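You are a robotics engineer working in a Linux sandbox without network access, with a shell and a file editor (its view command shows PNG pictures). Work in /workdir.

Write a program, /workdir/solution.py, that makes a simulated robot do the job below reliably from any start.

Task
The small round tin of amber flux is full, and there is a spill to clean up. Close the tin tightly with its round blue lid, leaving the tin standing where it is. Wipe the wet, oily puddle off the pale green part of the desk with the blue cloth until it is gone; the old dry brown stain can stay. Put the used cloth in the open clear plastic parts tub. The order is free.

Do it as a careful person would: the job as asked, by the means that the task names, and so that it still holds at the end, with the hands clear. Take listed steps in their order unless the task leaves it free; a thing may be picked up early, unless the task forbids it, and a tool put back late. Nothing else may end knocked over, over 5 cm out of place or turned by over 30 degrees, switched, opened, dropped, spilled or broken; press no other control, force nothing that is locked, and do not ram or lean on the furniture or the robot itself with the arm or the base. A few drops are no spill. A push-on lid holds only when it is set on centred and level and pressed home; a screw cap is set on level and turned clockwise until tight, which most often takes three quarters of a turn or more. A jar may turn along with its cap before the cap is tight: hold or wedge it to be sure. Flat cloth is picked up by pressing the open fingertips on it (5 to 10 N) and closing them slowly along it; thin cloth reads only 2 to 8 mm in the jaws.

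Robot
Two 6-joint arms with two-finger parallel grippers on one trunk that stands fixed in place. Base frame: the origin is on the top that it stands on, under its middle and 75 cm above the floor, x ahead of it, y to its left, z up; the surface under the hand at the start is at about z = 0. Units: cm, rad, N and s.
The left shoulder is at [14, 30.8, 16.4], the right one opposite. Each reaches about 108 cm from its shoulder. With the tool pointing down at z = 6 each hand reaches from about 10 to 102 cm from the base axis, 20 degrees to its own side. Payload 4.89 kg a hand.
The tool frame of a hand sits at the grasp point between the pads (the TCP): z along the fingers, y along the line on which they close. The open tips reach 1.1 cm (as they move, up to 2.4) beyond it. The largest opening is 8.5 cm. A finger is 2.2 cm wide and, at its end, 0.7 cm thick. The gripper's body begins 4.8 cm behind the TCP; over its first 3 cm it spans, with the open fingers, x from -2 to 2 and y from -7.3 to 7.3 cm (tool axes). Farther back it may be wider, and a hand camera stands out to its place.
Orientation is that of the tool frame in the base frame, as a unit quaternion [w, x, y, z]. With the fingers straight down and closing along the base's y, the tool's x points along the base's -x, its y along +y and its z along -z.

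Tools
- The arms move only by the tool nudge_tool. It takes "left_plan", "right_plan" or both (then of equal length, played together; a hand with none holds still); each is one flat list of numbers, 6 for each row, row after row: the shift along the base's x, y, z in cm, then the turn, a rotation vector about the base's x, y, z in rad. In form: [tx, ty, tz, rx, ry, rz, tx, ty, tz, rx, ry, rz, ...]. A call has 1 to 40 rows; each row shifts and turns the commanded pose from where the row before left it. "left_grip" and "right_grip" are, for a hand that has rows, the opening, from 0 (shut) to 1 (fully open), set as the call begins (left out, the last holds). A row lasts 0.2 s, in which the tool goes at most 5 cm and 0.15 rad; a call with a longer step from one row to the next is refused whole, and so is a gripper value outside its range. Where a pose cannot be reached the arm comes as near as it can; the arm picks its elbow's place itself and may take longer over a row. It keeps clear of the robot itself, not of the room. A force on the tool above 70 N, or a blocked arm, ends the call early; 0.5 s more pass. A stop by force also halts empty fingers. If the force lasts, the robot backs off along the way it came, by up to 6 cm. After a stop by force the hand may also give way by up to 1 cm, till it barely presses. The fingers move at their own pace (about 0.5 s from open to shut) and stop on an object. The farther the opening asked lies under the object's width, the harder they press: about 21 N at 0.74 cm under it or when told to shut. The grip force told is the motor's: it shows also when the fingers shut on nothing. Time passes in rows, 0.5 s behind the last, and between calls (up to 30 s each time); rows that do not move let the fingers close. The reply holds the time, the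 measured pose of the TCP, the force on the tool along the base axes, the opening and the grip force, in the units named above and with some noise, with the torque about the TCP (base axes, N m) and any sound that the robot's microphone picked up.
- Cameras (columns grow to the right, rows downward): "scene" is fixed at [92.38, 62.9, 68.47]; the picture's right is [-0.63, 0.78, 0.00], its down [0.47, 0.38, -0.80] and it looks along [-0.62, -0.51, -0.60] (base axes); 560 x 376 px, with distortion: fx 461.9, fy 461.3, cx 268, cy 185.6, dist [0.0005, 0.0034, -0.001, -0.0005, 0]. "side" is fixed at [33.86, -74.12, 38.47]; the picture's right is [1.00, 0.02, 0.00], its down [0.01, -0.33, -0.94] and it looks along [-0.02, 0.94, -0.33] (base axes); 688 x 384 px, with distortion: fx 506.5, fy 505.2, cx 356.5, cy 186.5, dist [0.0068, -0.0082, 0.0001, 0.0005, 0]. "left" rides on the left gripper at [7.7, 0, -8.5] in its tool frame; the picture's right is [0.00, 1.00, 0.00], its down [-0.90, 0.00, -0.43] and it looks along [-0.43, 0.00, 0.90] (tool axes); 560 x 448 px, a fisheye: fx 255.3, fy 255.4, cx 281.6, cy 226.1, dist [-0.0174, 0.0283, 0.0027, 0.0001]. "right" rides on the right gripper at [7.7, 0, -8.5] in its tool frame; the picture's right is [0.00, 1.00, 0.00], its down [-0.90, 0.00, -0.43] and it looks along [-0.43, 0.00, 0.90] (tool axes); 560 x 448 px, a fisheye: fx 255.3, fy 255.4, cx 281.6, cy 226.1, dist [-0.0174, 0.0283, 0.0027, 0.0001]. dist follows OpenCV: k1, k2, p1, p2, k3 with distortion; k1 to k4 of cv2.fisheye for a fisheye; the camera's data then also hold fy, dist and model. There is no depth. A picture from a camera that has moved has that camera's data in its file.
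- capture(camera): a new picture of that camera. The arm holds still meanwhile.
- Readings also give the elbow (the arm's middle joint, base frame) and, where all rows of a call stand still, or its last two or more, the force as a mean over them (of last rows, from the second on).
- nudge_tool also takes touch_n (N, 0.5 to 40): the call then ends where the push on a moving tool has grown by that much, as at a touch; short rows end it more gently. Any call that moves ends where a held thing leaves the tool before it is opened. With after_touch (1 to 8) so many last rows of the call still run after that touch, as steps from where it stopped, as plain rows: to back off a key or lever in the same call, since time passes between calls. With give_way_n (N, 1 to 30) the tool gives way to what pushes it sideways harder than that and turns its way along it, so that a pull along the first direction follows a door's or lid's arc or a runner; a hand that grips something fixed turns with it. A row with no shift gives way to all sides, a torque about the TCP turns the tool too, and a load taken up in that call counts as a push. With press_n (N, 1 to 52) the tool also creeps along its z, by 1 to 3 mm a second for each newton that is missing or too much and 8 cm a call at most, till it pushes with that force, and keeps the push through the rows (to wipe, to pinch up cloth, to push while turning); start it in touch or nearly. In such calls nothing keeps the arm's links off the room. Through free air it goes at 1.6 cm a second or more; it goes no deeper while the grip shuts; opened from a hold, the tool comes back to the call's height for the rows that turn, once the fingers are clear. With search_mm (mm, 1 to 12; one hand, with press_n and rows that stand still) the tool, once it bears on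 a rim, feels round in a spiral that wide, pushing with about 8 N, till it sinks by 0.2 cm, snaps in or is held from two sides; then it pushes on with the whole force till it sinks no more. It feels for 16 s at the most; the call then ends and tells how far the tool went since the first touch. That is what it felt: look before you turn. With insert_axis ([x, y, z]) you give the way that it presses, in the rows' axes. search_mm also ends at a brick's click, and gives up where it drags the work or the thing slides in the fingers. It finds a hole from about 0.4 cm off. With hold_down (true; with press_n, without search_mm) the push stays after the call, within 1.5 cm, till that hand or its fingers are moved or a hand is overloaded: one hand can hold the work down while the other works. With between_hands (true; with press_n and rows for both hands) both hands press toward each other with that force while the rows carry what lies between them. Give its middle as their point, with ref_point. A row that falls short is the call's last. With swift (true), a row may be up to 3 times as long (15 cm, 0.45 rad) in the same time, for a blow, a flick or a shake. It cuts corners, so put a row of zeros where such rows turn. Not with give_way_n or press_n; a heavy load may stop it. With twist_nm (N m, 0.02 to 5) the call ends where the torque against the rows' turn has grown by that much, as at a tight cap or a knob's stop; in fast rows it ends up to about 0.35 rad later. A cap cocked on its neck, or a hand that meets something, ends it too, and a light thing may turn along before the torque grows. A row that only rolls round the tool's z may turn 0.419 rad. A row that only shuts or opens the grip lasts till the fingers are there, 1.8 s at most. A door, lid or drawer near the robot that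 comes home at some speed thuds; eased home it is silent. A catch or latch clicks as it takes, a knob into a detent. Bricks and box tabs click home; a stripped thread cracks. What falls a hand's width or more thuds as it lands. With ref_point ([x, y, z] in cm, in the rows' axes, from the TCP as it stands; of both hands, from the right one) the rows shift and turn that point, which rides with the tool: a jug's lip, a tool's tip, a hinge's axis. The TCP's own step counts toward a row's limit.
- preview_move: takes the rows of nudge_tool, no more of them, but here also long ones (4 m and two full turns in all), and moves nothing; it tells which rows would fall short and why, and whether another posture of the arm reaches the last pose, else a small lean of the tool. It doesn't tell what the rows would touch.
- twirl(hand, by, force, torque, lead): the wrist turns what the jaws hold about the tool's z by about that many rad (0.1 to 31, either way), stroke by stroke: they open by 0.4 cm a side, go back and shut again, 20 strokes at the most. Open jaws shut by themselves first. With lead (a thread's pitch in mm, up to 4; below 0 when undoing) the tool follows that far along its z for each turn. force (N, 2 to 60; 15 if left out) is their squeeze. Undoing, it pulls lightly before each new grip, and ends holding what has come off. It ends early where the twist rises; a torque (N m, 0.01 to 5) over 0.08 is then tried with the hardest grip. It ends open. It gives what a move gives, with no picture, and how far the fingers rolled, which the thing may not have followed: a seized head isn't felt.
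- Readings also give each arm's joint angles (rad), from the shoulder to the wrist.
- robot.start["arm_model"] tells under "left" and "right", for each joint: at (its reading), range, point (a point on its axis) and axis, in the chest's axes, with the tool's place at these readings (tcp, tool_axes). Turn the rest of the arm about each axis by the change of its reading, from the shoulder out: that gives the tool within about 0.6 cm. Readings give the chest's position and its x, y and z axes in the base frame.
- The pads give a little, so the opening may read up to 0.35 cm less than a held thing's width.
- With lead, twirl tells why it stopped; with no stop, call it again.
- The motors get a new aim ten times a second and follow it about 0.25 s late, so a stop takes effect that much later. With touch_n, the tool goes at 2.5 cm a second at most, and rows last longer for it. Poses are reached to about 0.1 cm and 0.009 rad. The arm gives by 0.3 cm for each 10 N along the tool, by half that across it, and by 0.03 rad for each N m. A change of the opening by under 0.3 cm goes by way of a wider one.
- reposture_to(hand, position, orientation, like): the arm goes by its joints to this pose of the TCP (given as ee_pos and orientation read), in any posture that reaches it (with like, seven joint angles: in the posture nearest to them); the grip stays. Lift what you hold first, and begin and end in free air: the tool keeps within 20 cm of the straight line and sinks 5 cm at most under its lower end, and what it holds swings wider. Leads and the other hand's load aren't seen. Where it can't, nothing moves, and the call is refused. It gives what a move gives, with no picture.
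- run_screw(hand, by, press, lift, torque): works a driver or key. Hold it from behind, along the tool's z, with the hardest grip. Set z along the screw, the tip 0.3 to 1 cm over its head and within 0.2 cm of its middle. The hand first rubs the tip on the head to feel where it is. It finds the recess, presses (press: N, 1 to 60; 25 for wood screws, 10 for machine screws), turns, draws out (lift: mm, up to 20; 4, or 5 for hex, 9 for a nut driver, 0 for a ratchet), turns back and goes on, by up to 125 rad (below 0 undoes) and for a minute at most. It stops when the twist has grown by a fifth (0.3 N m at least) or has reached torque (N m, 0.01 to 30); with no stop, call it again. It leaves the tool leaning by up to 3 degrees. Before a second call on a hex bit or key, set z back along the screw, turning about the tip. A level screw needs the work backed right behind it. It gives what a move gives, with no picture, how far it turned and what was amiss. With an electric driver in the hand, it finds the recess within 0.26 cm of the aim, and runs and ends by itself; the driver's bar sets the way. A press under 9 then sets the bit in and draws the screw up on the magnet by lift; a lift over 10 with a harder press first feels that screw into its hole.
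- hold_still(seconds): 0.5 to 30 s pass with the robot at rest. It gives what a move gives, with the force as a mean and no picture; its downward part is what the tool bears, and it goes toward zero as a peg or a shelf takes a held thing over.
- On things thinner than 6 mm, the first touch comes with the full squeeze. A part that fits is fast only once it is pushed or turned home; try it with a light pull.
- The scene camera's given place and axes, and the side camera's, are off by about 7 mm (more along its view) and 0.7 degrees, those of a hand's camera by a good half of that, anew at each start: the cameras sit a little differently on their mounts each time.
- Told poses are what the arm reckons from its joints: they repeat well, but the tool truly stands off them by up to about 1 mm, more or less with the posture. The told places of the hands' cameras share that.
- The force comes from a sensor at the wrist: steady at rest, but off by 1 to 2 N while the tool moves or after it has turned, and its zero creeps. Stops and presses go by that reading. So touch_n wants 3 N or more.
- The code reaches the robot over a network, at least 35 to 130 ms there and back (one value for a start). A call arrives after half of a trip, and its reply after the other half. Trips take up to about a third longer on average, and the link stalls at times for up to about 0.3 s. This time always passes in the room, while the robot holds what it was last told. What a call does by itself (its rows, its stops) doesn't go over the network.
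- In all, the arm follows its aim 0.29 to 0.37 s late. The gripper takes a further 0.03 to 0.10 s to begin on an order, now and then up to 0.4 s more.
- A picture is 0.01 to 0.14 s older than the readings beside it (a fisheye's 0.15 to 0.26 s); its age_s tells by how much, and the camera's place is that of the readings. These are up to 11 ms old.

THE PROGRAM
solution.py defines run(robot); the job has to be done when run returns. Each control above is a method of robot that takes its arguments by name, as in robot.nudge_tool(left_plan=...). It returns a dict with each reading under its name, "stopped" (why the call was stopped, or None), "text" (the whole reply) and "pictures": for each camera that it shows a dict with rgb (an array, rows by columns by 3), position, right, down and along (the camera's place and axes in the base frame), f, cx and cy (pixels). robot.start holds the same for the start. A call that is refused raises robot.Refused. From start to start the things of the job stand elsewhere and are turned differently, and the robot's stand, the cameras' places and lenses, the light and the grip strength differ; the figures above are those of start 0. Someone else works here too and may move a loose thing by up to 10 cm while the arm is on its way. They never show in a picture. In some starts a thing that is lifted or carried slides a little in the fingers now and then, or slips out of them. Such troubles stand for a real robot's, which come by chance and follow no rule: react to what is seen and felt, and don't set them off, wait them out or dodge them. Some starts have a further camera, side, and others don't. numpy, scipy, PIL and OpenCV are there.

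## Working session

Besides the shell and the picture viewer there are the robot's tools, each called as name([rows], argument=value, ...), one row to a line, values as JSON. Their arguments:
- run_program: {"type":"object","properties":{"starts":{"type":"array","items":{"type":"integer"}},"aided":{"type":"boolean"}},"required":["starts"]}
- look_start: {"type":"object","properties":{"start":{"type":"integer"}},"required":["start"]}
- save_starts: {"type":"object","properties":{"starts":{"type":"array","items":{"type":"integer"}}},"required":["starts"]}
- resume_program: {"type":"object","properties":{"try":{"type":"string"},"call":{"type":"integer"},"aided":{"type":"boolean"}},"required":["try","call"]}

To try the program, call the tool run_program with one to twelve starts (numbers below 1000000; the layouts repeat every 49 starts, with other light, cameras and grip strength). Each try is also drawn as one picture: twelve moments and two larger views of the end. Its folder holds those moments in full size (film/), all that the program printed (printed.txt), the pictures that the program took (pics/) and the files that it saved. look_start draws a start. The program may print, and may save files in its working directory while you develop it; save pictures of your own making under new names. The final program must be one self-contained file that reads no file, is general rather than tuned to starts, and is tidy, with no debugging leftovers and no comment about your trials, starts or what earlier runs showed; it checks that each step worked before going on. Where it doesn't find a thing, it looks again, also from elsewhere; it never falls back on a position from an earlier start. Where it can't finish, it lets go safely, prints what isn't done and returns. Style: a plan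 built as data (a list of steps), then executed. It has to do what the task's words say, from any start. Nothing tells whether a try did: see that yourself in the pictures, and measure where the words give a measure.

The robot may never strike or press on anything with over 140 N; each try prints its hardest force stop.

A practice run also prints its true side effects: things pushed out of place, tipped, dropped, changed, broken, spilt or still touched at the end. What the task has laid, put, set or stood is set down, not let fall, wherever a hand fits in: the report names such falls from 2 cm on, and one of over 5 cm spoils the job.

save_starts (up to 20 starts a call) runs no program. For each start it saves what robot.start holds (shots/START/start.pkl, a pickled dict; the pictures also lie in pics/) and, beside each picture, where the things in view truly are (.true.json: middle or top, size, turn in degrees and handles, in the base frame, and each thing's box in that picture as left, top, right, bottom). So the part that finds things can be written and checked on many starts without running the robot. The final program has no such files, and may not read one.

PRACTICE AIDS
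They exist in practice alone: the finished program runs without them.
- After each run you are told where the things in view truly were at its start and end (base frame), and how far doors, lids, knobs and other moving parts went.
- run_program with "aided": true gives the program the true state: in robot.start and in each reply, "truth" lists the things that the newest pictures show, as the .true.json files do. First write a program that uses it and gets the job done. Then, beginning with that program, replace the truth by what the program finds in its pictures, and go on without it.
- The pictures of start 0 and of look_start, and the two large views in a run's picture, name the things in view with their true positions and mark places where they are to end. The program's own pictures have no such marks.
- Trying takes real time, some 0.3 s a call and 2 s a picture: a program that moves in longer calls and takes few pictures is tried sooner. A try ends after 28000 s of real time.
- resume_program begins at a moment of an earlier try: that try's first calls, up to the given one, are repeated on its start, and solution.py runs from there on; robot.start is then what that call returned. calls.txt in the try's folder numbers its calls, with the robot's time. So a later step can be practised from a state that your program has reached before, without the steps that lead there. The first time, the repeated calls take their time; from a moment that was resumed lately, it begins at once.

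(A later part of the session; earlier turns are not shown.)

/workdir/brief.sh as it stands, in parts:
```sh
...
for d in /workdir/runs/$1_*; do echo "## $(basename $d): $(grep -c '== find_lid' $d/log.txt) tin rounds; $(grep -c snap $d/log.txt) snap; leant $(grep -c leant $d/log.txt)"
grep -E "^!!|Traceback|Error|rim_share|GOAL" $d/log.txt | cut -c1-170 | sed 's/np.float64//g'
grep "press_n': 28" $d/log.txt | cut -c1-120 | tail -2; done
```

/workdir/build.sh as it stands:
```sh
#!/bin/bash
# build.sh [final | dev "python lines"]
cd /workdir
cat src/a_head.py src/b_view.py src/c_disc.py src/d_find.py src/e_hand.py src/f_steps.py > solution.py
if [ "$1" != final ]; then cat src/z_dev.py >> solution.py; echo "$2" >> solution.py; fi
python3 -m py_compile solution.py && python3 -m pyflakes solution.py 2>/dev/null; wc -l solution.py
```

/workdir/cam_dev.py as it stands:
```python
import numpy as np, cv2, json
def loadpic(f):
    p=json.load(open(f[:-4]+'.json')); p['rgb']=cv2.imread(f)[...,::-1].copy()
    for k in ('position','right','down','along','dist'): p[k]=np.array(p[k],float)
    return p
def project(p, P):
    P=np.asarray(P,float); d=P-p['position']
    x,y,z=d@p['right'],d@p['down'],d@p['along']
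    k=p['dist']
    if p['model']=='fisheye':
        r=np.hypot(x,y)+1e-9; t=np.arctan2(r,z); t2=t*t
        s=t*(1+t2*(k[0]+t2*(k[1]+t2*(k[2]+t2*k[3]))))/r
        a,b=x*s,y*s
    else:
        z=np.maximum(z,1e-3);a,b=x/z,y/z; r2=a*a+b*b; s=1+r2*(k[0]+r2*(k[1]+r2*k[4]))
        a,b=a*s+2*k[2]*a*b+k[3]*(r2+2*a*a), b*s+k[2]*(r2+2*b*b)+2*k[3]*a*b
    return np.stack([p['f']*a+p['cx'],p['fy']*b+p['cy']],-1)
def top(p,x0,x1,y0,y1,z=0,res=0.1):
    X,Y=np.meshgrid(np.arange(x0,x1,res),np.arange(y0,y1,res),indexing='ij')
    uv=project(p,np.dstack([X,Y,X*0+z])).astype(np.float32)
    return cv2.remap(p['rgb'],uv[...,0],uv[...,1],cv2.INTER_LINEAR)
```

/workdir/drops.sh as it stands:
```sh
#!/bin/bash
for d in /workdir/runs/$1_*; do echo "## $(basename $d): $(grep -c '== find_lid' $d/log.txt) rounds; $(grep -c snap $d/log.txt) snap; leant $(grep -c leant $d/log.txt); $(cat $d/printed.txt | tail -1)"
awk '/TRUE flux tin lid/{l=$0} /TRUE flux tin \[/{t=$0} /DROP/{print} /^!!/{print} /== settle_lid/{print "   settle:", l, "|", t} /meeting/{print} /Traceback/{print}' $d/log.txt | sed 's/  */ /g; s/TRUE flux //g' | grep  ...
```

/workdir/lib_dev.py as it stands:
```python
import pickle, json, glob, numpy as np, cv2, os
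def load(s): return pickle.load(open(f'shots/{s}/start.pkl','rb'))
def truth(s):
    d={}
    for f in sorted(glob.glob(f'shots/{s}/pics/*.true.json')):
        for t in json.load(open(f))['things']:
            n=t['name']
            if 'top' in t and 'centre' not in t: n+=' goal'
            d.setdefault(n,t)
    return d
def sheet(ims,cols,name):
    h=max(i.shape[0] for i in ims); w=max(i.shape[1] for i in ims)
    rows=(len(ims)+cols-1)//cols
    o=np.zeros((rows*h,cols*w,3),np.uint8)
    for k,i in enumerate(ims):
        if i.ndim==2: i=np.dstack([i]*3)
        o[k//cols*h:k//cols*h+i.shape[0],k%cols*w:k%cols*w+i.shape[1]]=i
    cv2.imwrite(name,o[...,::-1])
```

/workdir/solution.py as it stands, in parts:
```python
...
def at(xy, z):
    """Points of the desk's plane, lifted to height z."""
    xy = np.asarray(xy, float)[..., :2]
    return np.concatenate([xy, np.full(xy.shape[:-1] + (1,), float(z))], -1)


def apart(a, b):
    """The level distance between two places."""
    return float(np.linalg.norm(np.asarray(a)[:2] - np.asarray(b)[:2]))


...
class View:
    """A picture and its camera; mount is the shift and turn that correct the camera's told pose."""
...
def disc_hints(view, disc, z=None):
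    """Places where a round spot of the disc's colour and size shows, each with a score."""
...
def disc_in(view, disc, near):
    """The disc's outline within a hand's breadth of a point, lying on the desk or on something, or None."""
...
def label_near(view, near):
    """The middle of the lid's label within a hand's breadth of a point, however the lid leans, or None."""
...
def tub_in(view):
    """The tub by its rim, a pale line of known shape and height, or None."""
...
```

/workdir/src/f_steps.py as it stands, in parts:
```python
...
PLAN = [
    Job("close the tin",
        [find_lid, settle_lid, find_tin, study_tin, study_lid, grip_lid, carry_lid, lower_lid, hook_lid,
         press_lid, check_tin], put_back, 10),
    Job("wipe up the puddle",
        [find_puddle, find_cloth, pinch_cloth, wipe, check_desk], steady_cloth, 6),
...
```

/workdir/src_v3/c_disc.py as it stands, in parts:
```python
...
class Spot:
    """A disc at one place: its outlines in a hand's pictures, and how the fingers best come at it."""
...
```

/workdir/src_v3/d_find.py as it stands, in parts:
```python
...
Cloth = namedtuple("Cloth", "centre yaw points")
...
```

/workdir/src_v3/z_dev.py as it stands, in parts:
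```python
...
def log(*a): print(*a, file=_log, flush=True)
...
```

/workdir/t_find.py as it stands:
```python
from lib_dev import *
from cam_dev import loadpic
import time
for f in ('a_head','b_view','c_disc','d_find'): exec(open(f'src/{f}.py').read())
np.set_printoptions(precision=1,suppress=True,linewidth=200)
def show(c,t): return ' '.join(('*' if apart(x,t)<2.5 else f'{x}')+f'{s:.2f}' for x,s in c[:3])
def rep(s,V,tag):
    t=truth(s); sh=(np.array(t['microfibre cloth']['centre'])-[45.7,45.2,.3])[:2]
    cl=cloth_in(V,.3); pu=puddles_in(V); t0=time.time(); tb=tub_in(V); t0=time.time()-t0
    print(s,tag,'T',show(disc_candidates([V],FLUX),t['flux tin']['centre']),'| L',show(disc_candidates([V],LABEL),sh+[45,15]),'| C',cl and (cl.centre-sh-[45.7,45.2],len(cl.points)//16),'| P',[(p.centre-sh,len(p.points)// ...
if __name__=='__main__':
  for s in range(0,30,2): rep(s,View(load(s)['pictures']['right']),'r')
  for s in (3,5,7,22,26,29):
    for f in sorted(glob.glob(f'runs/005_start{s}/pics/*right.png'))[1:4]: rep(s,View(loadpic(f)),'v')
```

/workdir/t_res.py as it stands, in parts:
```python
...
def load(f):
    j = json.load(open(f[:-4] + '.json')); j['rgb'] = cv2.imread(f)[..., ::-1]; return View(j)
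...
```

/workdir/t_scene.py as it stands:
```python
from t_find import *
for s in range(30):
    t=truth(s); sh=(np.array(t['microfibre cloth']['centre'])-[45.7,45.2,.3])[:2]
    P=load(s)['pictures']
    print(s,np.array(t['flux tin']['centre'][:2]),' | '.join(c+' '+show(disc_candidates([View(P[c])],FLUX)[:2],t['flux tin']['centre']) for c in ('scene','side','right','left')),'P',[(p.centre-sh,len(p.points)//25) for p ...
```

```bash
cd /workdir; ./drops.sh 025; echo; awk '/DROP/{c++} c>=1' runs/025_start152/log.txt | sed 's/np.float64//g' | cut -c1-170 | grep -v "preview\|capture\|label_near\|calibrate" | sed -n 1,50p
```

```text
## 025_start124: 4 rounds; 1 snap; leant 0; done: close the tin
 settle: tin lid [50.0, 15.0, 0.3] 0 | tin [19.9, 4.6, 0.9] 0
!! Setback the lid slipped out of the fingers
 settle: tin lid [45.5, 14.6, 0.3] 0 | tin [19.9, 4.6, 0.9] 0
 meeting (array([45.54, 14.67, 0.78]), 0.01964364824186937)
 DROP at [30.6 8.85 7.53] 11 17
 settle: tin lid [30.5, 8.8, 0.9] 7 | tin [19.9, 4.6, 0.9] 0
 meeting (array([30.51, 8.83, 1.41]), 0.027045841473359644)
 DROP at [43.03 12.6 7.45] 7 18
 settle: tin lid [43.1, 12.6, 0.3] 0 | tin [19.9, 4.6, 0.9] 0
 meeting (array([43.05, 12.62, 0.83]), 0.018941902967080537)
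## 025_start147: 4 rounds; 1 snap; leant 0; done: close the tin
 settle: tin lid [45.0, 15.0, 0.3] 0 | tin [31.1, 9.6, 0.9] 0
 DROP at [39.19 12.74 7.48] 9 17
 settle: tin lid [39.1, 12.7, 0.3] 0 | tin [31.1, 9.6, 0.9] 0
 meeting (array([39.11, 12.76, 0.77]), 0.03373814307043688)
 DROP at [31.08 9.62 7.52] 8 9
 settle: tin lid [31.0, 9.3, 2.8] 29 | tin [31.1, 9.6, 0.9] 0
 meeting (array([31.03, 9.3 , 3.19]), 0.008001820742055799)
 DROP at [44.12 14.55 7.56] 5 17
 settle: tin lid [44.0, 14.0, 0.3] 0 | tin [31.1, 9.6, 0.9] 0
 meeting (array([43.96, 14.04, 0.86]), 0.028334648737379453)
## 025_start152: 4 rounds; 1 snap; leant 0; done: close the tin
 settle: tin lid [50.0, 15.0, 0.3] 0 | tin [35.9, 15.1, 0.9] 0
 DROP at [38.31 15.09 7.48] 9 11
 settle: tin lid [38.5, 15.2, 1.4] 26 | tin [35.9, 15.1, 0.9] 0
 meeting (array([38.62, 15.22, 1.81]), 0.011037408753800548)
!! Setback the lid slipped out of the fingers
 settle: tin lid [37.1, 15.2, 1.9] 15 | tin [35.9, 15.1, 0.9] 0
 meeting (array([37.18, 15.27, 2.19]), 0.02290633566042999)
 DROP at [35.91 15.29 7.45] 12 11
 settle: tin lid [35.8, 15.4, 1.9] 9 | tin [35.9, 15.3, 0.9] 0
 meeting (array([35.85, 15.42, 2.28]), 0.025408920708766658)
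## 025_start98: 4 rounds; 1 snap; leant 0; done: close the tin
 settle: tin lid [45.0, 15.0, 0.3] 0 | tin [31.1, 9.6, 0.9] 0
 DROP at [42.26 13.96 7.52] 6 15
 settle: tin lid [40.2, 13.1, 0.3] 0 | tin [31.1, 9.6, 0.9] 0
 meeting (array([40.17, 13.11, 0.86]), 0.034615562040970715)
 DROP at [34.31 10.82 7.49] 15 22
 settle: tin lid [33.5, 10.4, 1.4] 26 | tin [31.1, 9.6, 0.9] 0
 meeting (array([33.5 , 10.48, 1.82]), 0.026083408322367774)
 DROP at [43.83 14.5 7.45] 5 17
 settle: tin lid [43.8, 14.5, 0.3] 0 | tin [31.1, 9.6, 0.9] 0
 meeting (array([43.75, 14.59, 0.81]), 0.008108630026882224)

   DROP at [38.31 15.09  7.48] 9 11
49 62.2 l 5 {'left_grip': 0.75} [35.93, 15.14, 7.51] F [0.2, -0.3, -0.1] w 6.4 0.0  
      TRUE flux tin lid [38.5, 15.2, 1.4] 26
!! Setback dev drop
== put_back
50 63.7 l 4 {'left_grip': 0.78} [35.93, 15.14, 7.5] F [0.3, -0.3, -0.1] w 6.6 0.1  
51 65.9 l 7  [35.92, 15.14, 7.5] F [0.1, -0.2, 0.0] w 6.6 0.0  
52 67.5 l 4 {'left_grip': 0.78} [35.92, 15.14, 7.5] F [0.4, 0.2, -0.2] w 6.6 0.0  
== find_lid
54 71.1 l 13  [50.07, 15.03, 20.03] F [0.0, -0.4, -0.1] w 6.6 0.0  
== settle_lid
56 72.8 l 4 {'left_grip': 0.78} [50.07, 15.03, 20.03] F [0.0, -0.3, -0.3] w 6.6 0.0  
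58 76.0 l 12  [38.54, 15.24, 10.98] F [-0.1, 0.5, -0.1] w 6.6 0.1  
61 80.5 l 18  [38.51, 15.24, 10.94] F [0.3, -0.8, -0.1] w 6.6 0.0  
64 83.8 l 12  [38.59, 15.29, 10.99] F [0.2, -0.5, -0.1] w 6.6 0.0  
    meeting (array([38.62, 15.22,  1.81]), 0.011037408753800548)
    approaches [(0, 3.0, 0), (15, 3.0, 0), (-15, 3.0, 0), (30, 3.0, 0), (-30, 3.0, 0)]
69 86.5 l 7 {'left_grip': 0.78} [38.66, 15.25, 5.09] F [0.1, -0.2, 0.0] w 6.6 0.0  
70 89.7 l 12 {'touch_n': 4} [38.65, 15.21, 2.32] F [0.1, 0.0, 0.3] w 6.6 0.0  
71 91.9 l 7  [38.64, 15.22, 3.04] F [0.0, 0.1, -0.3] w 6.6 0.0  
72 93.6 l 4 {'left_grip': 0.48} [38.64, 15.22, 3.04] F [-0.1, -0.1, -0.2] w 5.08 24.7  
73 95.4 l 5 {'touch_n': 4} [38.63, 15.2, 3.74] F [0.2, 0.2, 0.1] w 5.08 24.8  
      TRUE flux tin lid [38.5, 15.2, 2.1] 26
74 97.9 l 9 {'touch_n': 4} [38.6, 15.22, 5.5] F [-0.4, -0.2, 0.0] w 4.12 0.1  
      TRUE flux tin lid [37.1, 15.2, 1.9] 15
!! Setback the lid slipped out of the fingers
== put_back
75 98.7 l 7  [38.6, 15.22, 5.49] F [-0.3, -0.3, 0.0] w 4.12 0.1 stopped in row 1 (left hand): the held thing left the tool; the comman 
76 101.0 l 8  [38.6, 15.23, 7.48] F [0.3, -0.5, -0.1] w 4.12 0.0  
77 102.8 l 4 {'left_grip': 0.78} [38.6, 15.23, 7.48] F [0.4, -0.5, -0.4] w 6.6 0.0  
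== find_lid
79 105.9 l 10  [38.63, 15.15, 20.01] F [-0.1, -0.1, -0.2] w 6.6 0.1  
== settle_lid
81 107.5 l 4 {'left_grip': 0.78} [38.63, 15.16, 20.02] F [-0.1, -0.2, 0.0] w 6.6 0.2  
83 110.8 l 12  [37.6, 15.29, 11.0] F [-0.3, 0.8, 0.4] w 6.6 0.1  
86 115.2 l 18  [37.61, 15.28, 10.99] F [0.3, -0.6, 0.1] w 6.6 0.0  
89 118.6 l 12  [37.62, 15.28, 10.98] F [0.2, -0.1, 0.3] w 6.6 0.1  
    meeting (array([37.18, 15.27,  2.19]), 0.02290633566042999)
    approaches [(0, 3.0, 0), (15, 3.0, 0), (-15, 3.0, 0), (30, 3.0, 0), (-30, 3.0, 0)]
94 121.3 l 7 {'left_grip': 0.78} [37.09, 15.29, 5.54] F [-0.2, 0.0, 0.4] w 6.6 0.0  
95 124.5 l 12 {'touch_n': 4} [37.2, 15.31, 2.63] F [0.4, 0.0, -0.1] w 6.6 0.1  
96 126.6 l 7  [37.26, 15.33, 3.35] F [0.2, -0.1, -0.5] w 6.6 0.1  
97 128.3 l 4 {'left_grip': 0.48} [37.26, 15.33, 3.35] F [0.4, 0.0, -0.2] w 5.12 24.5  
      TRUE flux tin [35.9, 15.3, 0.9] 0
      TRUE flux tin lid [37.1, 15.3, 1.9] 16
98 130.1 l 5 {'touch_n': 4} [37.27, 15.33, 4.01] F [0.1, 0.2, 0.1] w 5.12 24.7  
      TRUE flux tin lid [37.1, 15.3, 2.5] 16
99 132.6 l 9 {'touch_n': 4} [37.24, 15.33, 5.82] F [-0.3, -0.5, 0.1] w 5.12 25.1  
      TRUE flux tin lid [37.1, 15.3, 4.3] 16
100 135.8 l 12  [50.04, 15.03, 7.51] F [-0.3, -0.3, 0.3] w 5.12 24.8  
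```

```bash
cd /workdir; cat >> src/z_dev.py <<'EOF'
_cnt = {}
def _faking(step, nth, change):
    def g(bench):
        r = step(bench)
        _cnt[step.__name__] = _cnt.get(step.__name__, 0) + 1
        if globals().get('_FAKE') and _cnt[step.__name__] == nth:
            log('   FAKE after', step.__name__); change(bench)
        return r
    g.__name__ = step.__name__
    for job in PLAN:
        if step in job.steps: job.steps[job.steps.index(step)] = g
def _shift_spot(bench, name, d):
    old = getattr(bench, name); new = Spot(old.disc, old.place + d, old.way); new.outlines = old.outlines; setattr(bench, name, new)
_faking(study_lid, 1, lambda b: _shift_spot(b, 'lid', (-1, 7, 0)))
_faking(grip_lid, 1, lambda b: _shift_spot(b, 'tin', (4, 5, 0)))
_faking(find_cloth, 1, lambda b: setattr(b, 'cloth', Cloth(b.cloth.centre + (-5, 4), b.cloth.yaw, b.cloth.points + (-5, 4))))
_faking(find_tub, 1, lambda b: setattr(b, 'tub', b.tub._replace(centre=b.tub.centre + (3, 3))))
EOF
./build.sh dev "_FAKE=1"
```

```text
1194 solution.py
```

run_program(starts=[57,61], aided=true)

```text
start 57: the program ran to its end; ended at 376 s after 240 calls; force stops 0; side effects: none; picture: runs/026_start57/film.png
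truly, at the start (base frame, cm): flux tin middle [32.1, 9.1, 0.9], turned -71.0 degrees; microfibre cloth middle [50.7, 40.2, 0.3], its own corners [[61.8, 30.2, 0.3], [61.0, 50.6, 0.3], [40.4, 49.8, 0.3], [41.2, 29.4, 0.4]], 100% lying open; clear parts tub top [46.8, -18.9, 1.6], turned 125.0 degrees; spare slide switch middle [52.8, -15.2, 2.0], turned 33.0 degrees; clear parts tub middle [46.9, -18.8, 4.1], turned 125.0 degrees; precision screwdriver middle [55.8, -14.4, 0.9], turned 61.0 degrees; black plastic cap middle [61.7, -8.7, 0.9], turned 45.0 degrees; patterned trimmer body middle [46.6, -19.1, 2.7], turned -169.0 degrees; pink pull tab middle [45.3, -14.8, 1.8], turned -144.0 degrees; pink plastic hook middle [46.4, -8.8, 0.7], turned -120.0 degrees; black pen middle [50.7, -1.0, 0.8], turned 55.0 degrees; white power bank middle [57.9, 1.5, 1.3], turned 34.0 degrees; trimmer cover middle [59.4, -22.6, 1.0], turned 57.0 degrees; soldering iron button middle [35.4, -6.8, 4.4], slid to -0.0 (shut 0.0, open 0.1); black trimmer stand middle [45.5, -24.4, 3.1], turned 125.0 degrees; trimmer power button middle [57.9, -25.1, 1.0], slid to -0.0 (shut 0.0, open 0.1)
truly, at the end (base frame, cm): flux tin middle [32.8, 9.0, 0.9], turned -70.0 degrees; microfibre cloth middle [46.6, -19.7, 5.1], its own corners [[54.2, -20.0, 2.3], [48.1, -16.8, 2.0], [41.2, -18.0, 3.9], [44.3, -24.7, 4.5]], 32% lying open; clear parts tub top [46.9, -18.9, 1.6], turned 125.0 degrees; clear parts tub middle [46.9, -18.9, 4.1], turned 125.0 degrees; patterned trimmer body middle [46.6, -19.1, 2.7], turned -169.0 degrees; spare slide switch middle [52.8, -15.2, 2.0], turned 33.0 degrees; black trimmer stand middle [45.5, -24.4, 3.1], turned 125.0 degrees; pink pull tab middle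 [45.3, -14.8, 1.8], turned -144.0 degrees; precision screwdriver middle [55.8, -14.4, 0.9], turned 61.0 degrees; wire nippers handle middle [46.4, -24.1, 0.8], turned to 0.0 degrees (shut -10.0, open 0.0); trimmer power button middle [57.9, -25.1, 1.0], slid to -0.0 (shut 0.0, open 0.1); trimmer cover middle [59.4, -22.6, 1.0], turned 57.0 degrees; wire nippers middle [43.9, -24.0, 0.9], turned 116.0 degrees; pink plastic hook middle [46.4, -8.8, 0.7], turned -120.0 degrees; wooden pry stick middle [43.9, -29.9, 1.2], turned 54.0 degrees; trimmer housing middle [54.3, -32.1, 1.0], turned 100.0 degrees
truly, parts that move: soldering iron button slides from 0 (shut) to 1 (open) mm: -0 at the start, -0 to -0 on the way, -0 at the end; trimmer power button slides from 0 (shut) to 1 (open) mm: -0 at the start, -0 to -0 on the way, -0 at the end; vise wing screw turns from 5160 (shut) to -2160 (open) degrees: -0 at the start, -0 to -0 on the way, -0 at the end; vise jaw slides from -9 (shut) to 22 (open) mm: -0 at the start, -0 to -0 on the way, -0 at the end; curved tweezers leg turns from 0 (shut) to 3 (open) degrees: -0 at the start, -0 to -0 on the way, -0 at the end; cell charger spring contact slides from -1 (shut) to 2 (open) mm: -0.6 at the start, -0.6 to -0.6 on the way, -0.6 at the end; charger button slides from 0 (shut) to 1 (open) mm: -0 at the start, -0 to -0 on the way, -0 at the end; power bank button slides from 0 (shut) to 1 (open) mm: -0 at the start, -0 to -0 on the way, -0 at the end
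grip_lid: the lid has moved
carry_lid: the tin has moved
done: close the tin
pinch_cloth: the cloth has moved
done: wipe up the puddle
stow_cloth: the tub has moved
done: put the cloth in the tub

start 61: the program ran to its end; ended at 406 s after 238 calls; force stops 0; side effects: none; picture: runs/026_start61/film.png
truly, at the start (base frame, cm): flux tin middle [18.6, 21.0, 0.9], turned 83.0 degrees; microfibre cloth middle [45.7, 40.2, 0.3], its own corners [[56.8, 30.2, 0.3], [56.0, 50.6, 0.3], [35.4, 49.8, 0.3], [36.2, 29.4, 0.4]], 100% lying open; clear parts tub top [41.8, -18.9, 1.6], turned 125.0 degrees; white power bank middle [52.9, 1.5, 1.3], turned 34.0 degrees; black plastic cap middle [56.7, -8.7, 0.9], turned 45.0 degrees; black pen middle [45.7, -1.0, 0.8], turned 55.0 degrees; precision screwdriver middle [50.8, -14.4, 0.9], turned 61.0 degrees; spare slide switch middle [47.8, -15.2, 2.0], turned 33.0 degrees; flux tin lid middle [45.0, 10.0, 0.3], turned 90.0 degrees; pink plastic hook middle [41.4, -8.8, 0.7], turned -120.0 degrees; pink pull tab middle [40.3, -14.8, 1.8], turned -144.0 degrees; clear parts tub middle [41.9, -18.8, 4.1], turned 125.0 degrees; patterned trimmer body middle [41.6, -19.1, 2.7], turned -169.0 degrees; soldering iron button middle [30.4, -6.8, 4.4], slid to -0.0 (shut 0.0, open 0.1); trimmer cover middle [54.4, -22.6, 1.0], turned 57.0 degrees; cordless soldering iron middle [30.4, -5.0, 3.4], turned 90.0 degrees
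truly, at the end (base frame, cm): flux tin middle [18.0, 21.1, 0.9], turned 83.0 degrees; microfibre cloth middle [41.2, -19.2, 4.9], its own corners [[47.6, -21.1, 1.9], [45.4, -11.0, 2.3], [36.1, -17.1, 3.4], [40.2, -25.2, 2.8]], 37% lying open; clear parts tub top [41.8, -18.8, 1.6], turned 125.0 degrees; clear parts tub middle [41.8, -18.8, 4.1], turned 125.0 degrees; patterned trimmer body middle [41.6, -19.1, 2.7], turned -169.0 degrees; spare slide switch middle [47.8, -15.2, 2.0], turned 33.0 degrees; black trimmer stand middle [40.5, -24.4, 3.1], turned 125.0 degrees; pink pull tab middle [40.3, -14.8, 1.8], turned -144.0 degrees; wire nippers handle middle [41.4, -24.1, 0.8], turned to 0.0 degrees (shut -10.0, open 0.0); precision screwdriver middle [50.8, -14.4, 0.9], turned 61.0 degrees; trimmer power button middle [52.9, -25.1, 1.0], slid to -0.0 (shut 0.0, open 0.1); trimmer cover middle [54.4, -22.6, 1.0], turned 57.0 degrees; wire nippers middle [38.9, -24.0, 0.9], turned 116.0 degrees; wooden pry stick middle [38.9, -29.9, 1.2], turned 54.0 degrees; pink plastic hook middle [41.4, -8.8, 0.7], turned -120.0 degrees; trimmer housing middle [49.3, -32.1, 1.0], turned 100.0 degrees
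truly, parts that move: soldering iron button slides from 0 (shut) to 1 (open) mm: -0 at the start, -0 to -0 on the way, -0 at the end; circuit board spring contact slides from -1 (shut) to 2 (open) mm: -0.3 at the start, -0.3 to -0.3 on the way, -0.3 at the end; vise wing screw turns from 5160 (shut) to -2160 (open) degrees: -0 at the start, -0 to -0 on the way, -0 at the end; curved tweezers leg turns from 0 (shut) to 3 (open) degrees: -0 at the start, -0 to -0 on the way, -0 at the end; vise jaw slides from -9 (shut) to 22 (open) mm: -0 at the start, -0 to -0 on the way, -0 at the end; trimmer power button slides from 0 (shut) to 1 (open) mm: -0 at the start, -0 to -0 on the way, -0 at the end; cell charger spring contact slides from -1 (shut) to 2 (open) mm: -0.6 at the start, -0.6 to -0.6 on the way, -0.6 at the end; charger button slides from 0 (shut) to 1 (open) mm: -0 at the start, -0 to -0 on the way, -0 at the end
grip_lid: the lid has moved
carry_lid: the right hand did not arrive: out of reach
done: close the tin
pinch_cloth: the cloth has moved
done: wipe up the puddle
stow_cloth: the tub has moved
done: put the cloth in the tub
```

```bash
cd /workdir; ls runs | tail -4; grep -n -A6 "FAKE after grip_lid" runs/026_start61/log.txt | cut -c1-200; awk 'length>118 {print FILENAME": "FNR": "length}' src/[a-f]_*.py
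```

```text
025_start152
025_start98
026_start57
026_start61
126:   FAKE after grip_lid
127-== carry_lid
128-105 145.2 r 20  [25.09, 24.22, 7.48] F [0.1, -0.6, -0.2] w 5.12 25.2  ['right hand out of reach, approached as far as the arm can: row 15 (row 15: the arm would meet the other arm; short by 0.7 cm
129-      TRUE flux tin lid [25.1, 24.2, 5.7] 2
130-106 146.5 r 8  [25.01, 24.21, 7.5] F [-0.3, -0.1, 0.0] w 5.12 24.8  ['right hand out of reach, approached as far as the arm can: row 3 (row 3: the arm would meet the other arm; short by 1.5 cm and
131-      TRUE flux tin lid [25.0, 24.2, 5.7] 2
132-107 147.9 r 8  [25.01, 24.22, 7.49] F [0.5, -0.3, -0.2] w 5.12 25.4  ['right hand out of reach, approached as far as the arm can: row 3 (row 3: the arm would meet the other arm; short by 1.5 cm an
```

View /workdir/runs/026_start61/film.png

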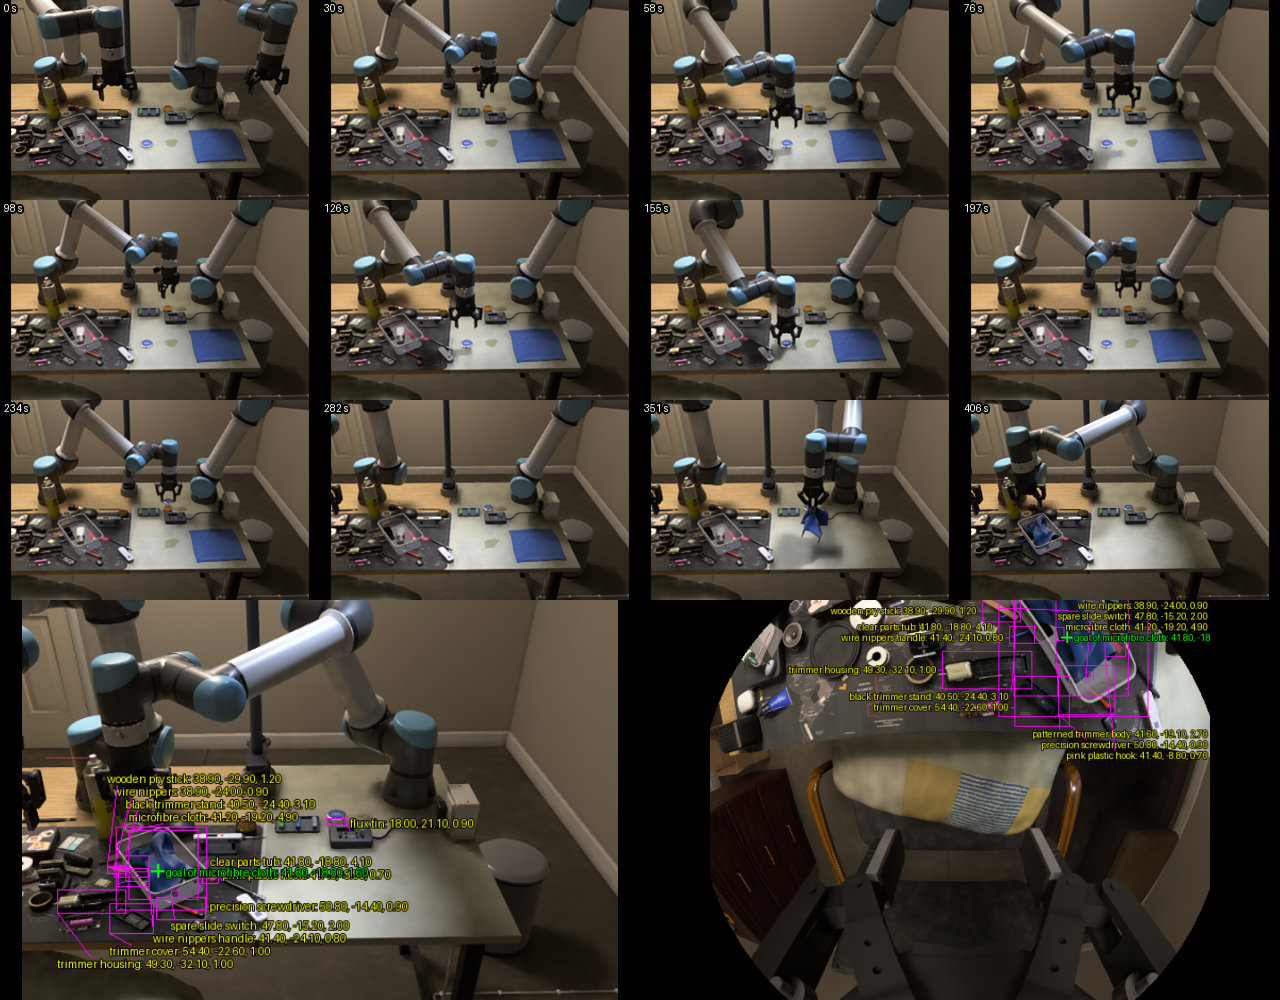

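```bash
cd /workdir; ./build.sh final; ls shots | wc -l; ls shots/0 shots/0/pics; cat > t_gen.py <<'EOF'
import pickle, json, glob, sys, numpy as np, time
from multiprocessing import Pool
import solution as S
def one(d):
    st = pickle.load(open(d + '/start.pkl', 'rb'))
    true = {}
    for f in glob.glob(d + '/pics/*.true.json'):
        t = json.load(open(f)); t = t if isinstance(t, list) else t.get('things', t)
        for x in t:
            if 'centre' in x: true[x['name']] = np.array(x['centre'])
    views = {k: S.View(p) for k, p in st['pictures'].items()}
    out = [d.split('/')[-1].rjust(3)]
    for disc, name in ((S.FLUX, 'flux tin'), (S.LABEL, 'flux tin lid')):
        hints = [h for v in views.values() for h in S.disc_hints(v, disc)]
        for cut in (-15, -99):
            hs = [h for h in hints if h[0][1] > cut]
            sup = [own + sum(s for o, s in hs if S.apart(o, xy) < 4) for xy, own in hs]
            tried = []
            for i in np.argsort(sup)[::-1]:
                if all(S.apart(hs[i][0], o) > 4 for o in tried): tried.append(hs[i][0])
            rank = next((k for k, xy in enumerate(tried) if name in true and S.apart(xy, true[name]) < 4), None)
            out.append(f'{disc.name}{cut}:{rank}/{len(tried)}')
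            if cut == -99 and rank: out.append(str([xy.round().tolist() for xy in tried[:rank]]))
    t0 = time.time()
    for k, v in views.items():
        t = S.tub_in(v)
        out.append(f'{k}:' + ('-' if t is None else f'{S.apart(t.centre, true["clear parts tub"]):.1f}({t.score:.2f})'))
    return ' '.join(out)
if __name__ == '__main__':
    with Pool(4) as p:
        for l in p.map(one, sorted(glob.glob('shots/*'), key=lambda d: int(d.split('/')[-1]))): print(l)
EOF
python3 t_gen.py
```

```text
1096 solution.py
30
shots/0:
pics
start.pkl

shots/0/pics:
000_left.json
000_left.png
000_left.true.json
000_right.json
000_right.png
000_right.true.json
000_scene.json
000_scene.png
000_scene.true.json
000_side.json
000_side.png
000_side.true.jsonmultiprocessing.pool.RemoteTraceback: 
"""
Traceback (most recent call last):
  File "/workdir/t_gen.py", line 27, in one
    out.append(f'{k}:' + ('-' if t is None else f'{S.apart(t.centre, true["clear parts tub"]):.1f}({t.score:.2f})'))
                                                                     ~~~~^^^^^^^^^^^^^^^^^^^
KeyError: 'clear parts tub'
"""

The above exception was the direct cause of the following exception:

Traceback (most recent call last):
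  File "/workdir/t_gen.py", line 31, in <module>
    for l in p.map(one, sorted(glob.glob('shots/*'), key=lambda d: int(d.split('/')[-1]))): print(l)
             ~~~~~^^^^^^^^^^^^^^^^^^^^^^^^^^^^^^^^^^^^^^^^^^^^^^^^^^^^^^^^^^^^^^^^^^^^^^^^
KeyError: 'clear parts tub'
```

```bash
cd /workdir; head -c 700 shots/0/pics/000_scene.true.json; echo; grep -n "true" t_find.py t_scene.py | head
```

```text
{"time_s": 0.0, "things": [{"name": "flux tin", "centre": [31.1, 9.6, 0.9], "size": [4.8, 4.8, 1.7], "yaw": -104.0, "tilt": 0, "foot_top_z": [0.0, 1.7], "box": [246, 196, 267, 216]}, {"name": "microfibre cloth", "centre": [45.7, 45.2, 0.3], "corners": [[35.4, 54.8, 0.3], [36.2, 34.4, 0.4], [56.8, 35.2, 0.3], [56.0, 55.6, 0.3]], "top_z": 0.4, "own_corners": [[56.8, 35.2, 0.3], [56.0, 55.6, 0.3], [35.4, 54.8, 0.3], [36.2, 34.4, 0.4]], "lies_open": 1.0, "box": [273, 271, 436, 383]}, {"name": "clear parts tub", "top": [41.8, -13.9, 1.6], "size": [10.0, 19.0], "yaw": 125.0}, {"name": "black pen", "centre": [45.7, 4.0, 0.8], "size": [12.1, 1.2, 1.0], "yaw": 55.0, "tilt": 0, "foot_top_z": [0.3, 1.3
```

```bash
cd /workdir; sed -i "s/            if 'centre' in x: true\[x\['name'\]\] = np.array(x\['centre'\])/            true[x['name']] = np.array(x.get('centre', x.get('top', [0, 0, 0])))/" t_gen.py; sed -i "s/    views = {k: S.View(p)/    true.setdefault('flux tin lid', true['microfibre cloth'] - (0.7, 30.2, 0))\n    views = {k: S.View(p)/" t_gen.py; python3 t_gen.py
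```

```text
  0 tin-15:0/1 tin-99:0/2 lid-15:0/9 lid-99:0/21 scene:1.7(0.93) right:0.8(0.97) left:- side:0.9(0.64)
  1 tin-15:0/3 tin-99:0/4 lid-15:0/6 lid-99:0/13 scene:1.4(0.90) right:0.2(0.78) left:- side:1.0(0.96)
  2 tin-15:0/1 tin-99:0/3 lid-15:0/11 lid-99:0/19 scene:1.7(0.75) right:0.7(0.92) left:- side:0.4(0.97)
  3 tin-15:0/2 tin-99:0/6 lid-15:0/9 lid-99:0/19 scene:0.9(0.93) right:1.0(0.79) left:- side:0.4(0.89)
  4 tin-15:0/1 tin-99:0/3 lid-15:0/5 lid-99:0/9 scene:0.7(0.97) right:0.3(0.63) left:- side:1.3(0.97)
  5 tin-15:0/2 tin-99:0/4 lid-15:0/16 lid-99:0/23 scene:2.0(0.88) right:0.2(0.75) left:- side:1.3(0.61)
  6 tin-15:0/1 tin-99:0/1 lid-15:0/8 lid-99:0/15 scene:2.0(0.83) right:0.4(0.80) left:- side:2.4(0.65)
  7 tin-15:0/3 tin-99:0/4 lid-15:0/5 lid-99:0/10 scene:0.5(0.95) right:0.6(0.89) left:- side:0.7(0.94)
  8 tin-15:0/2 tin-99:0/4 lid-15:0/10 lid-99:0/17 scene:1.3(0.83) right:0.6(0.84) left:- side:1.0(0.96)
  9 tin-15:0/1 tin-99:0/3 lid-15:0/10 lid-99:0/17 scene:0.6(0.92) right:0.4(0.69) left:- side:0.7(0.84)
 10 tin-15:0/3 tin-99:0/5 lid-15:0/15 lid-99:0/23 scene:1.2(0.94) right:0.4(0.89) left:- side:4.5(0.58)
 11 tin-15:0/1 tin-99:0/3 lid-15:0/9 lid-99:0/16 scene:2.6(0.79) right:0.6(0.71) left:- side:0.1(0.85)
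 12 tin-15:0/2 tin-99:0/6 lid-15:0/9 lid-99:0/17 scene:2.1(0.81) right:0.3(0.85) left:- side:0.9(0.89)
 13 tin-15:0/1 tin-99:0/1 lid-15:0/9 lid-99:0/15 scene:0.1(0.91) right:0.2(0.60) left:- side:3.7(0.72)
 14 tin-15:0/1 tin-99:0/3 lid-15:0/12 lid-99:0/18 scene:1.0(0.93) right:0.6(0.83) left:- side:1.9(0.76)
 15 tin-15:0/1 tin-99:0/3 lid-15:0/9 lid-99:0/14 scene:0.9(0.95) right:0.6(0.91) left:- side:0.4(0.84)
 16 tin-15:0/2 tin-99:0/4 lid-15:0/9 lid-99:0/17 scene:3.2(0.71) right:0.2(0.77) left:- side:-
 17 tin-15:0/2 tin-99:0/3 lid-15:0/14 lid-99:0/20 scene:1.0(0.82) right:0.7(0.64) left:- side:0.4(0.95)
 18 tin-15:0/2 tin-99:0/5 lid-15:0/8 lid-99:0/16 scene:2.0(0.86) right:0.6(0.86) left:- side:1.0(0.94)
 19 tin-15:0/1 tin-99:0/5 lid-15:0/9 lid-99:0/13 scene:0.7(0.86) right:0.4(0.84) left:- side:1.1(0.72)
 20 tin-15:0/1 tin-99:0/4 lid-15:0/4 lid-99:0/10 scene:2.3(0.82) right:0.6(0.84) left:0.5(0.50) side:0.7(0.76)
 21 tin-15:0/1 tin-99:0/2 lid-15:0/6 lid-99:0/13 scene:0.7(0.94) right:0.2(0.93) left:- side:2.1(0.61)
 22 tin-15:0/2 tin-99:0/3 lid-15:0/8 lid-99:0/16 scene:0.9(0.94) right:0.8(0.61) left:- side:1.0(0.95)
 23 tin-15:0/1 tin-99:0/3 lid-15:0/8 lid-99:0/16 scene:1.1(0.96) right:0.7(0.70) left:- side:2.0(0.71)
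 24 tin-15:0/1 tin-99:0/3 lid-15:0/14 lid-99:0/20 scene:2.1(0.85) right:0.3(0.71) left:- side:0.9(0.92)
 25 tin-15:0/1 tin-99:0/2 lid-15:0/10 lid-99:0/17 scene:1.9(0.84) right:0.5(0.86) left:- side:1.0(0.61)
 26 tin-15:0/2 tin-99:0/5 lid-15:0/14 lid-99:0/21 scene:0.3(0.55) right:0.4(0.76) left:- side:1.2(0.88)
 27 tin-15:0/2 tin-99:0/2 lid-15:0/16 lid-99:0/26 scene:0.7(0.99) right:0.2(0.93) left:- side:0.7(0.67)
 28 tin-15:0/1 tin-99:0/3 lid-15:0/10 lid-99:0/16 scene:0.4(0.79) right:0.7(0.71) left:- side:0.8(0.88)
 29 tin-15:0/1 tin-99:0/2 lid-15:0/6 lid-99:0/14 scene:0.6(0.89) right:0.7(0.66) left:- side:0.4(0.96)
```

```bash
cd /workdir; cat > t_gen2.py <<'EOF'
import pickle, json, glob, sys, numpy as np, time
from PIL import Image
from multiprocessing import Pool
import solution as S
def load(f):
    j = json.load(open(f[:-4] + '.json')); j['rgb'] = np.array(Image.open(f).convert('RGB')); return j
def one(f):
    p = load(f)
    if p['position'][2] < 25: return None
    v = S.View(p); out = []
    seen = []
    for xy, s in S.disc_hints(v, S.LABEL):
        r = S.label_near(v, S.at(xy, 0.7))
        if r is not None and all(S.apart(r, q) > 1 for q in seen): seen.append(r)
    tins = []
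    for xy, s in S.disc_hints(v, S.FLUX):
        r = S.disc_in(v, S.FLUX, S.at(xy, 1.66))
        if r is not None and all(S.apart(r.place, q) > 1 for q in tins): tins.append(r.place)
    return f, np.round(p['position']).tolist(), [q[:2].round().tolist() for q in seen], [q[:2].round().tolist() for q in tins]
if __name__ == '__main__':
    fs = sorted(glob.glob('shots/*/pics/000_right.png')) + sorted(glob.glob('runs/023_*/pics/*_left.png'))
    with Pool(4) as p:
        rs = [r for r in p.map(one, fs) if r]
    for r in rs:
        if r[0].startswith('shots') or any(q[1] < -3 for q in r[2] + r[3]): print(r[0][-28:], *r[1:])
    print(len(rs))
EOF
python3 t_gen2.py
```

```text
shots/0/pics/000_right.png [40.0, 3.0, 34.0] [[45.0, 15.0]] []
shots/1/pics/000_right.png [48.0, -6.0, 40.0] [[45.0, 10.0]] []
shots/10/pics/000_right.png [40.0, -3.0, 37.0] [[45.0, 15.0]] []
shots/11/pics/000_right.png [39.0, 7.0, 35.0] [[50.0, 20.0]] []
shots/12/pics/000_right.png [40.0, -0.0, 42.0] [[45.0, 10.0]] []
shots/13/pics/000_right.png [48.0, -2.0, 33.0] [[45.0, 15.0]] []
shots/14/pics/000_right.png [31.0, 3.0, 41.0] [[50.0, 20.0]] [[38.0, 16.0]]
shots/15/pics/000_right.png [40.0, -1.0, 36.0] [[46.0, 15.0]] []
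shots/16/pics/000_right.png [48.0, -3.0, 35.0] [[45.0, 15.0]] [[36.0, 18.0]]
shots/17/pics/000_right.png [48.0, -2.0, 33.0] [[45.0, 15.0]] [[57.0, 15.0]]
shots/18/pics/000_right.png [48.0, 1.0, 39.0] [[45.0, 14.0]] []
shots/19/pics/000_right.png [39.0, 5.0, 38.0] [[45.0, 20.0]] [[55.0, 28.0]]
shots/2/pics/000_right.png [40.0, 1.0, 37.0] [[45.0, 15.0]] []
shots/20/pics/000_right.png [48.0, -3.0, 40.0] [[45.0, 15.0]] [[31.0, 13.0]]
shots/21/pics/000_right.png [40.0, 2.0, 37.0] [[45.0, 10.0]] [[35.0, 22.0]]
shots/22/pics/000_right.png [48.0, -0.0, 39.0] [[51.0, 15.0]] []
shots/23/pics/000_right.png [48.0, -6.0, 42.0] [[44.0, 15.0]] [[54.0, 18.0]]
shots/24/pics/000_right.png [48.0, -2.0, 35.0] [[45.0, 15.0]] []
shots/25/pics/000_right.png [48.0, -0.0, 39.0] [[50.0, 10.0]] []
shots/26/pics/000_right.png [48.0, -4.0, 34.0] [[50.0, 15.0]] []
shots/27/pics/000_right.png [40.0, -1.0, 38.0] [[45.0, 15.0]] [[52.0, 17.0]]
shots/28/pics/000_right.png [48.0, -4.0, 41.0] [[45.0, 15.0]] []
shots/29/pics/000_right.png [40.0, 3.0, 38.0] [[45.0, 15.0]] []
shots/3/pics/000_right.png [48.0, -10.0, 40.0] [[44.0, 10.0]] [[55.0, 12.0]]
shots/4/pics/000_right.png [40.0, 5.0, 38.0] [[50.0, 15.0]] []
shots/5/pics/000_right.png [52.0, -8.0, 34.0] [[50.0, 15.0]] [[36.0, 15.0]]
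shots/6/pics/000_right.png [40.0, 3.0, 34.0] [[50.0, 20.0]] [[34.0, 21.0]]
shots/7/pics/000_right.png [40.0, -0.0, 43.0] [[45.0, 10.0]] [[24.0, -2.0], [54.0, 19.0]]
shots/8/pics/000_right.png [48.0, -8.0, 36.0] [[50.0, 10.0]] [[31.0, 9.0]]
shots/9/pics/000_right.png [39.0, 4.0, 39.0] [[45.0, 15.0]] []
72
```

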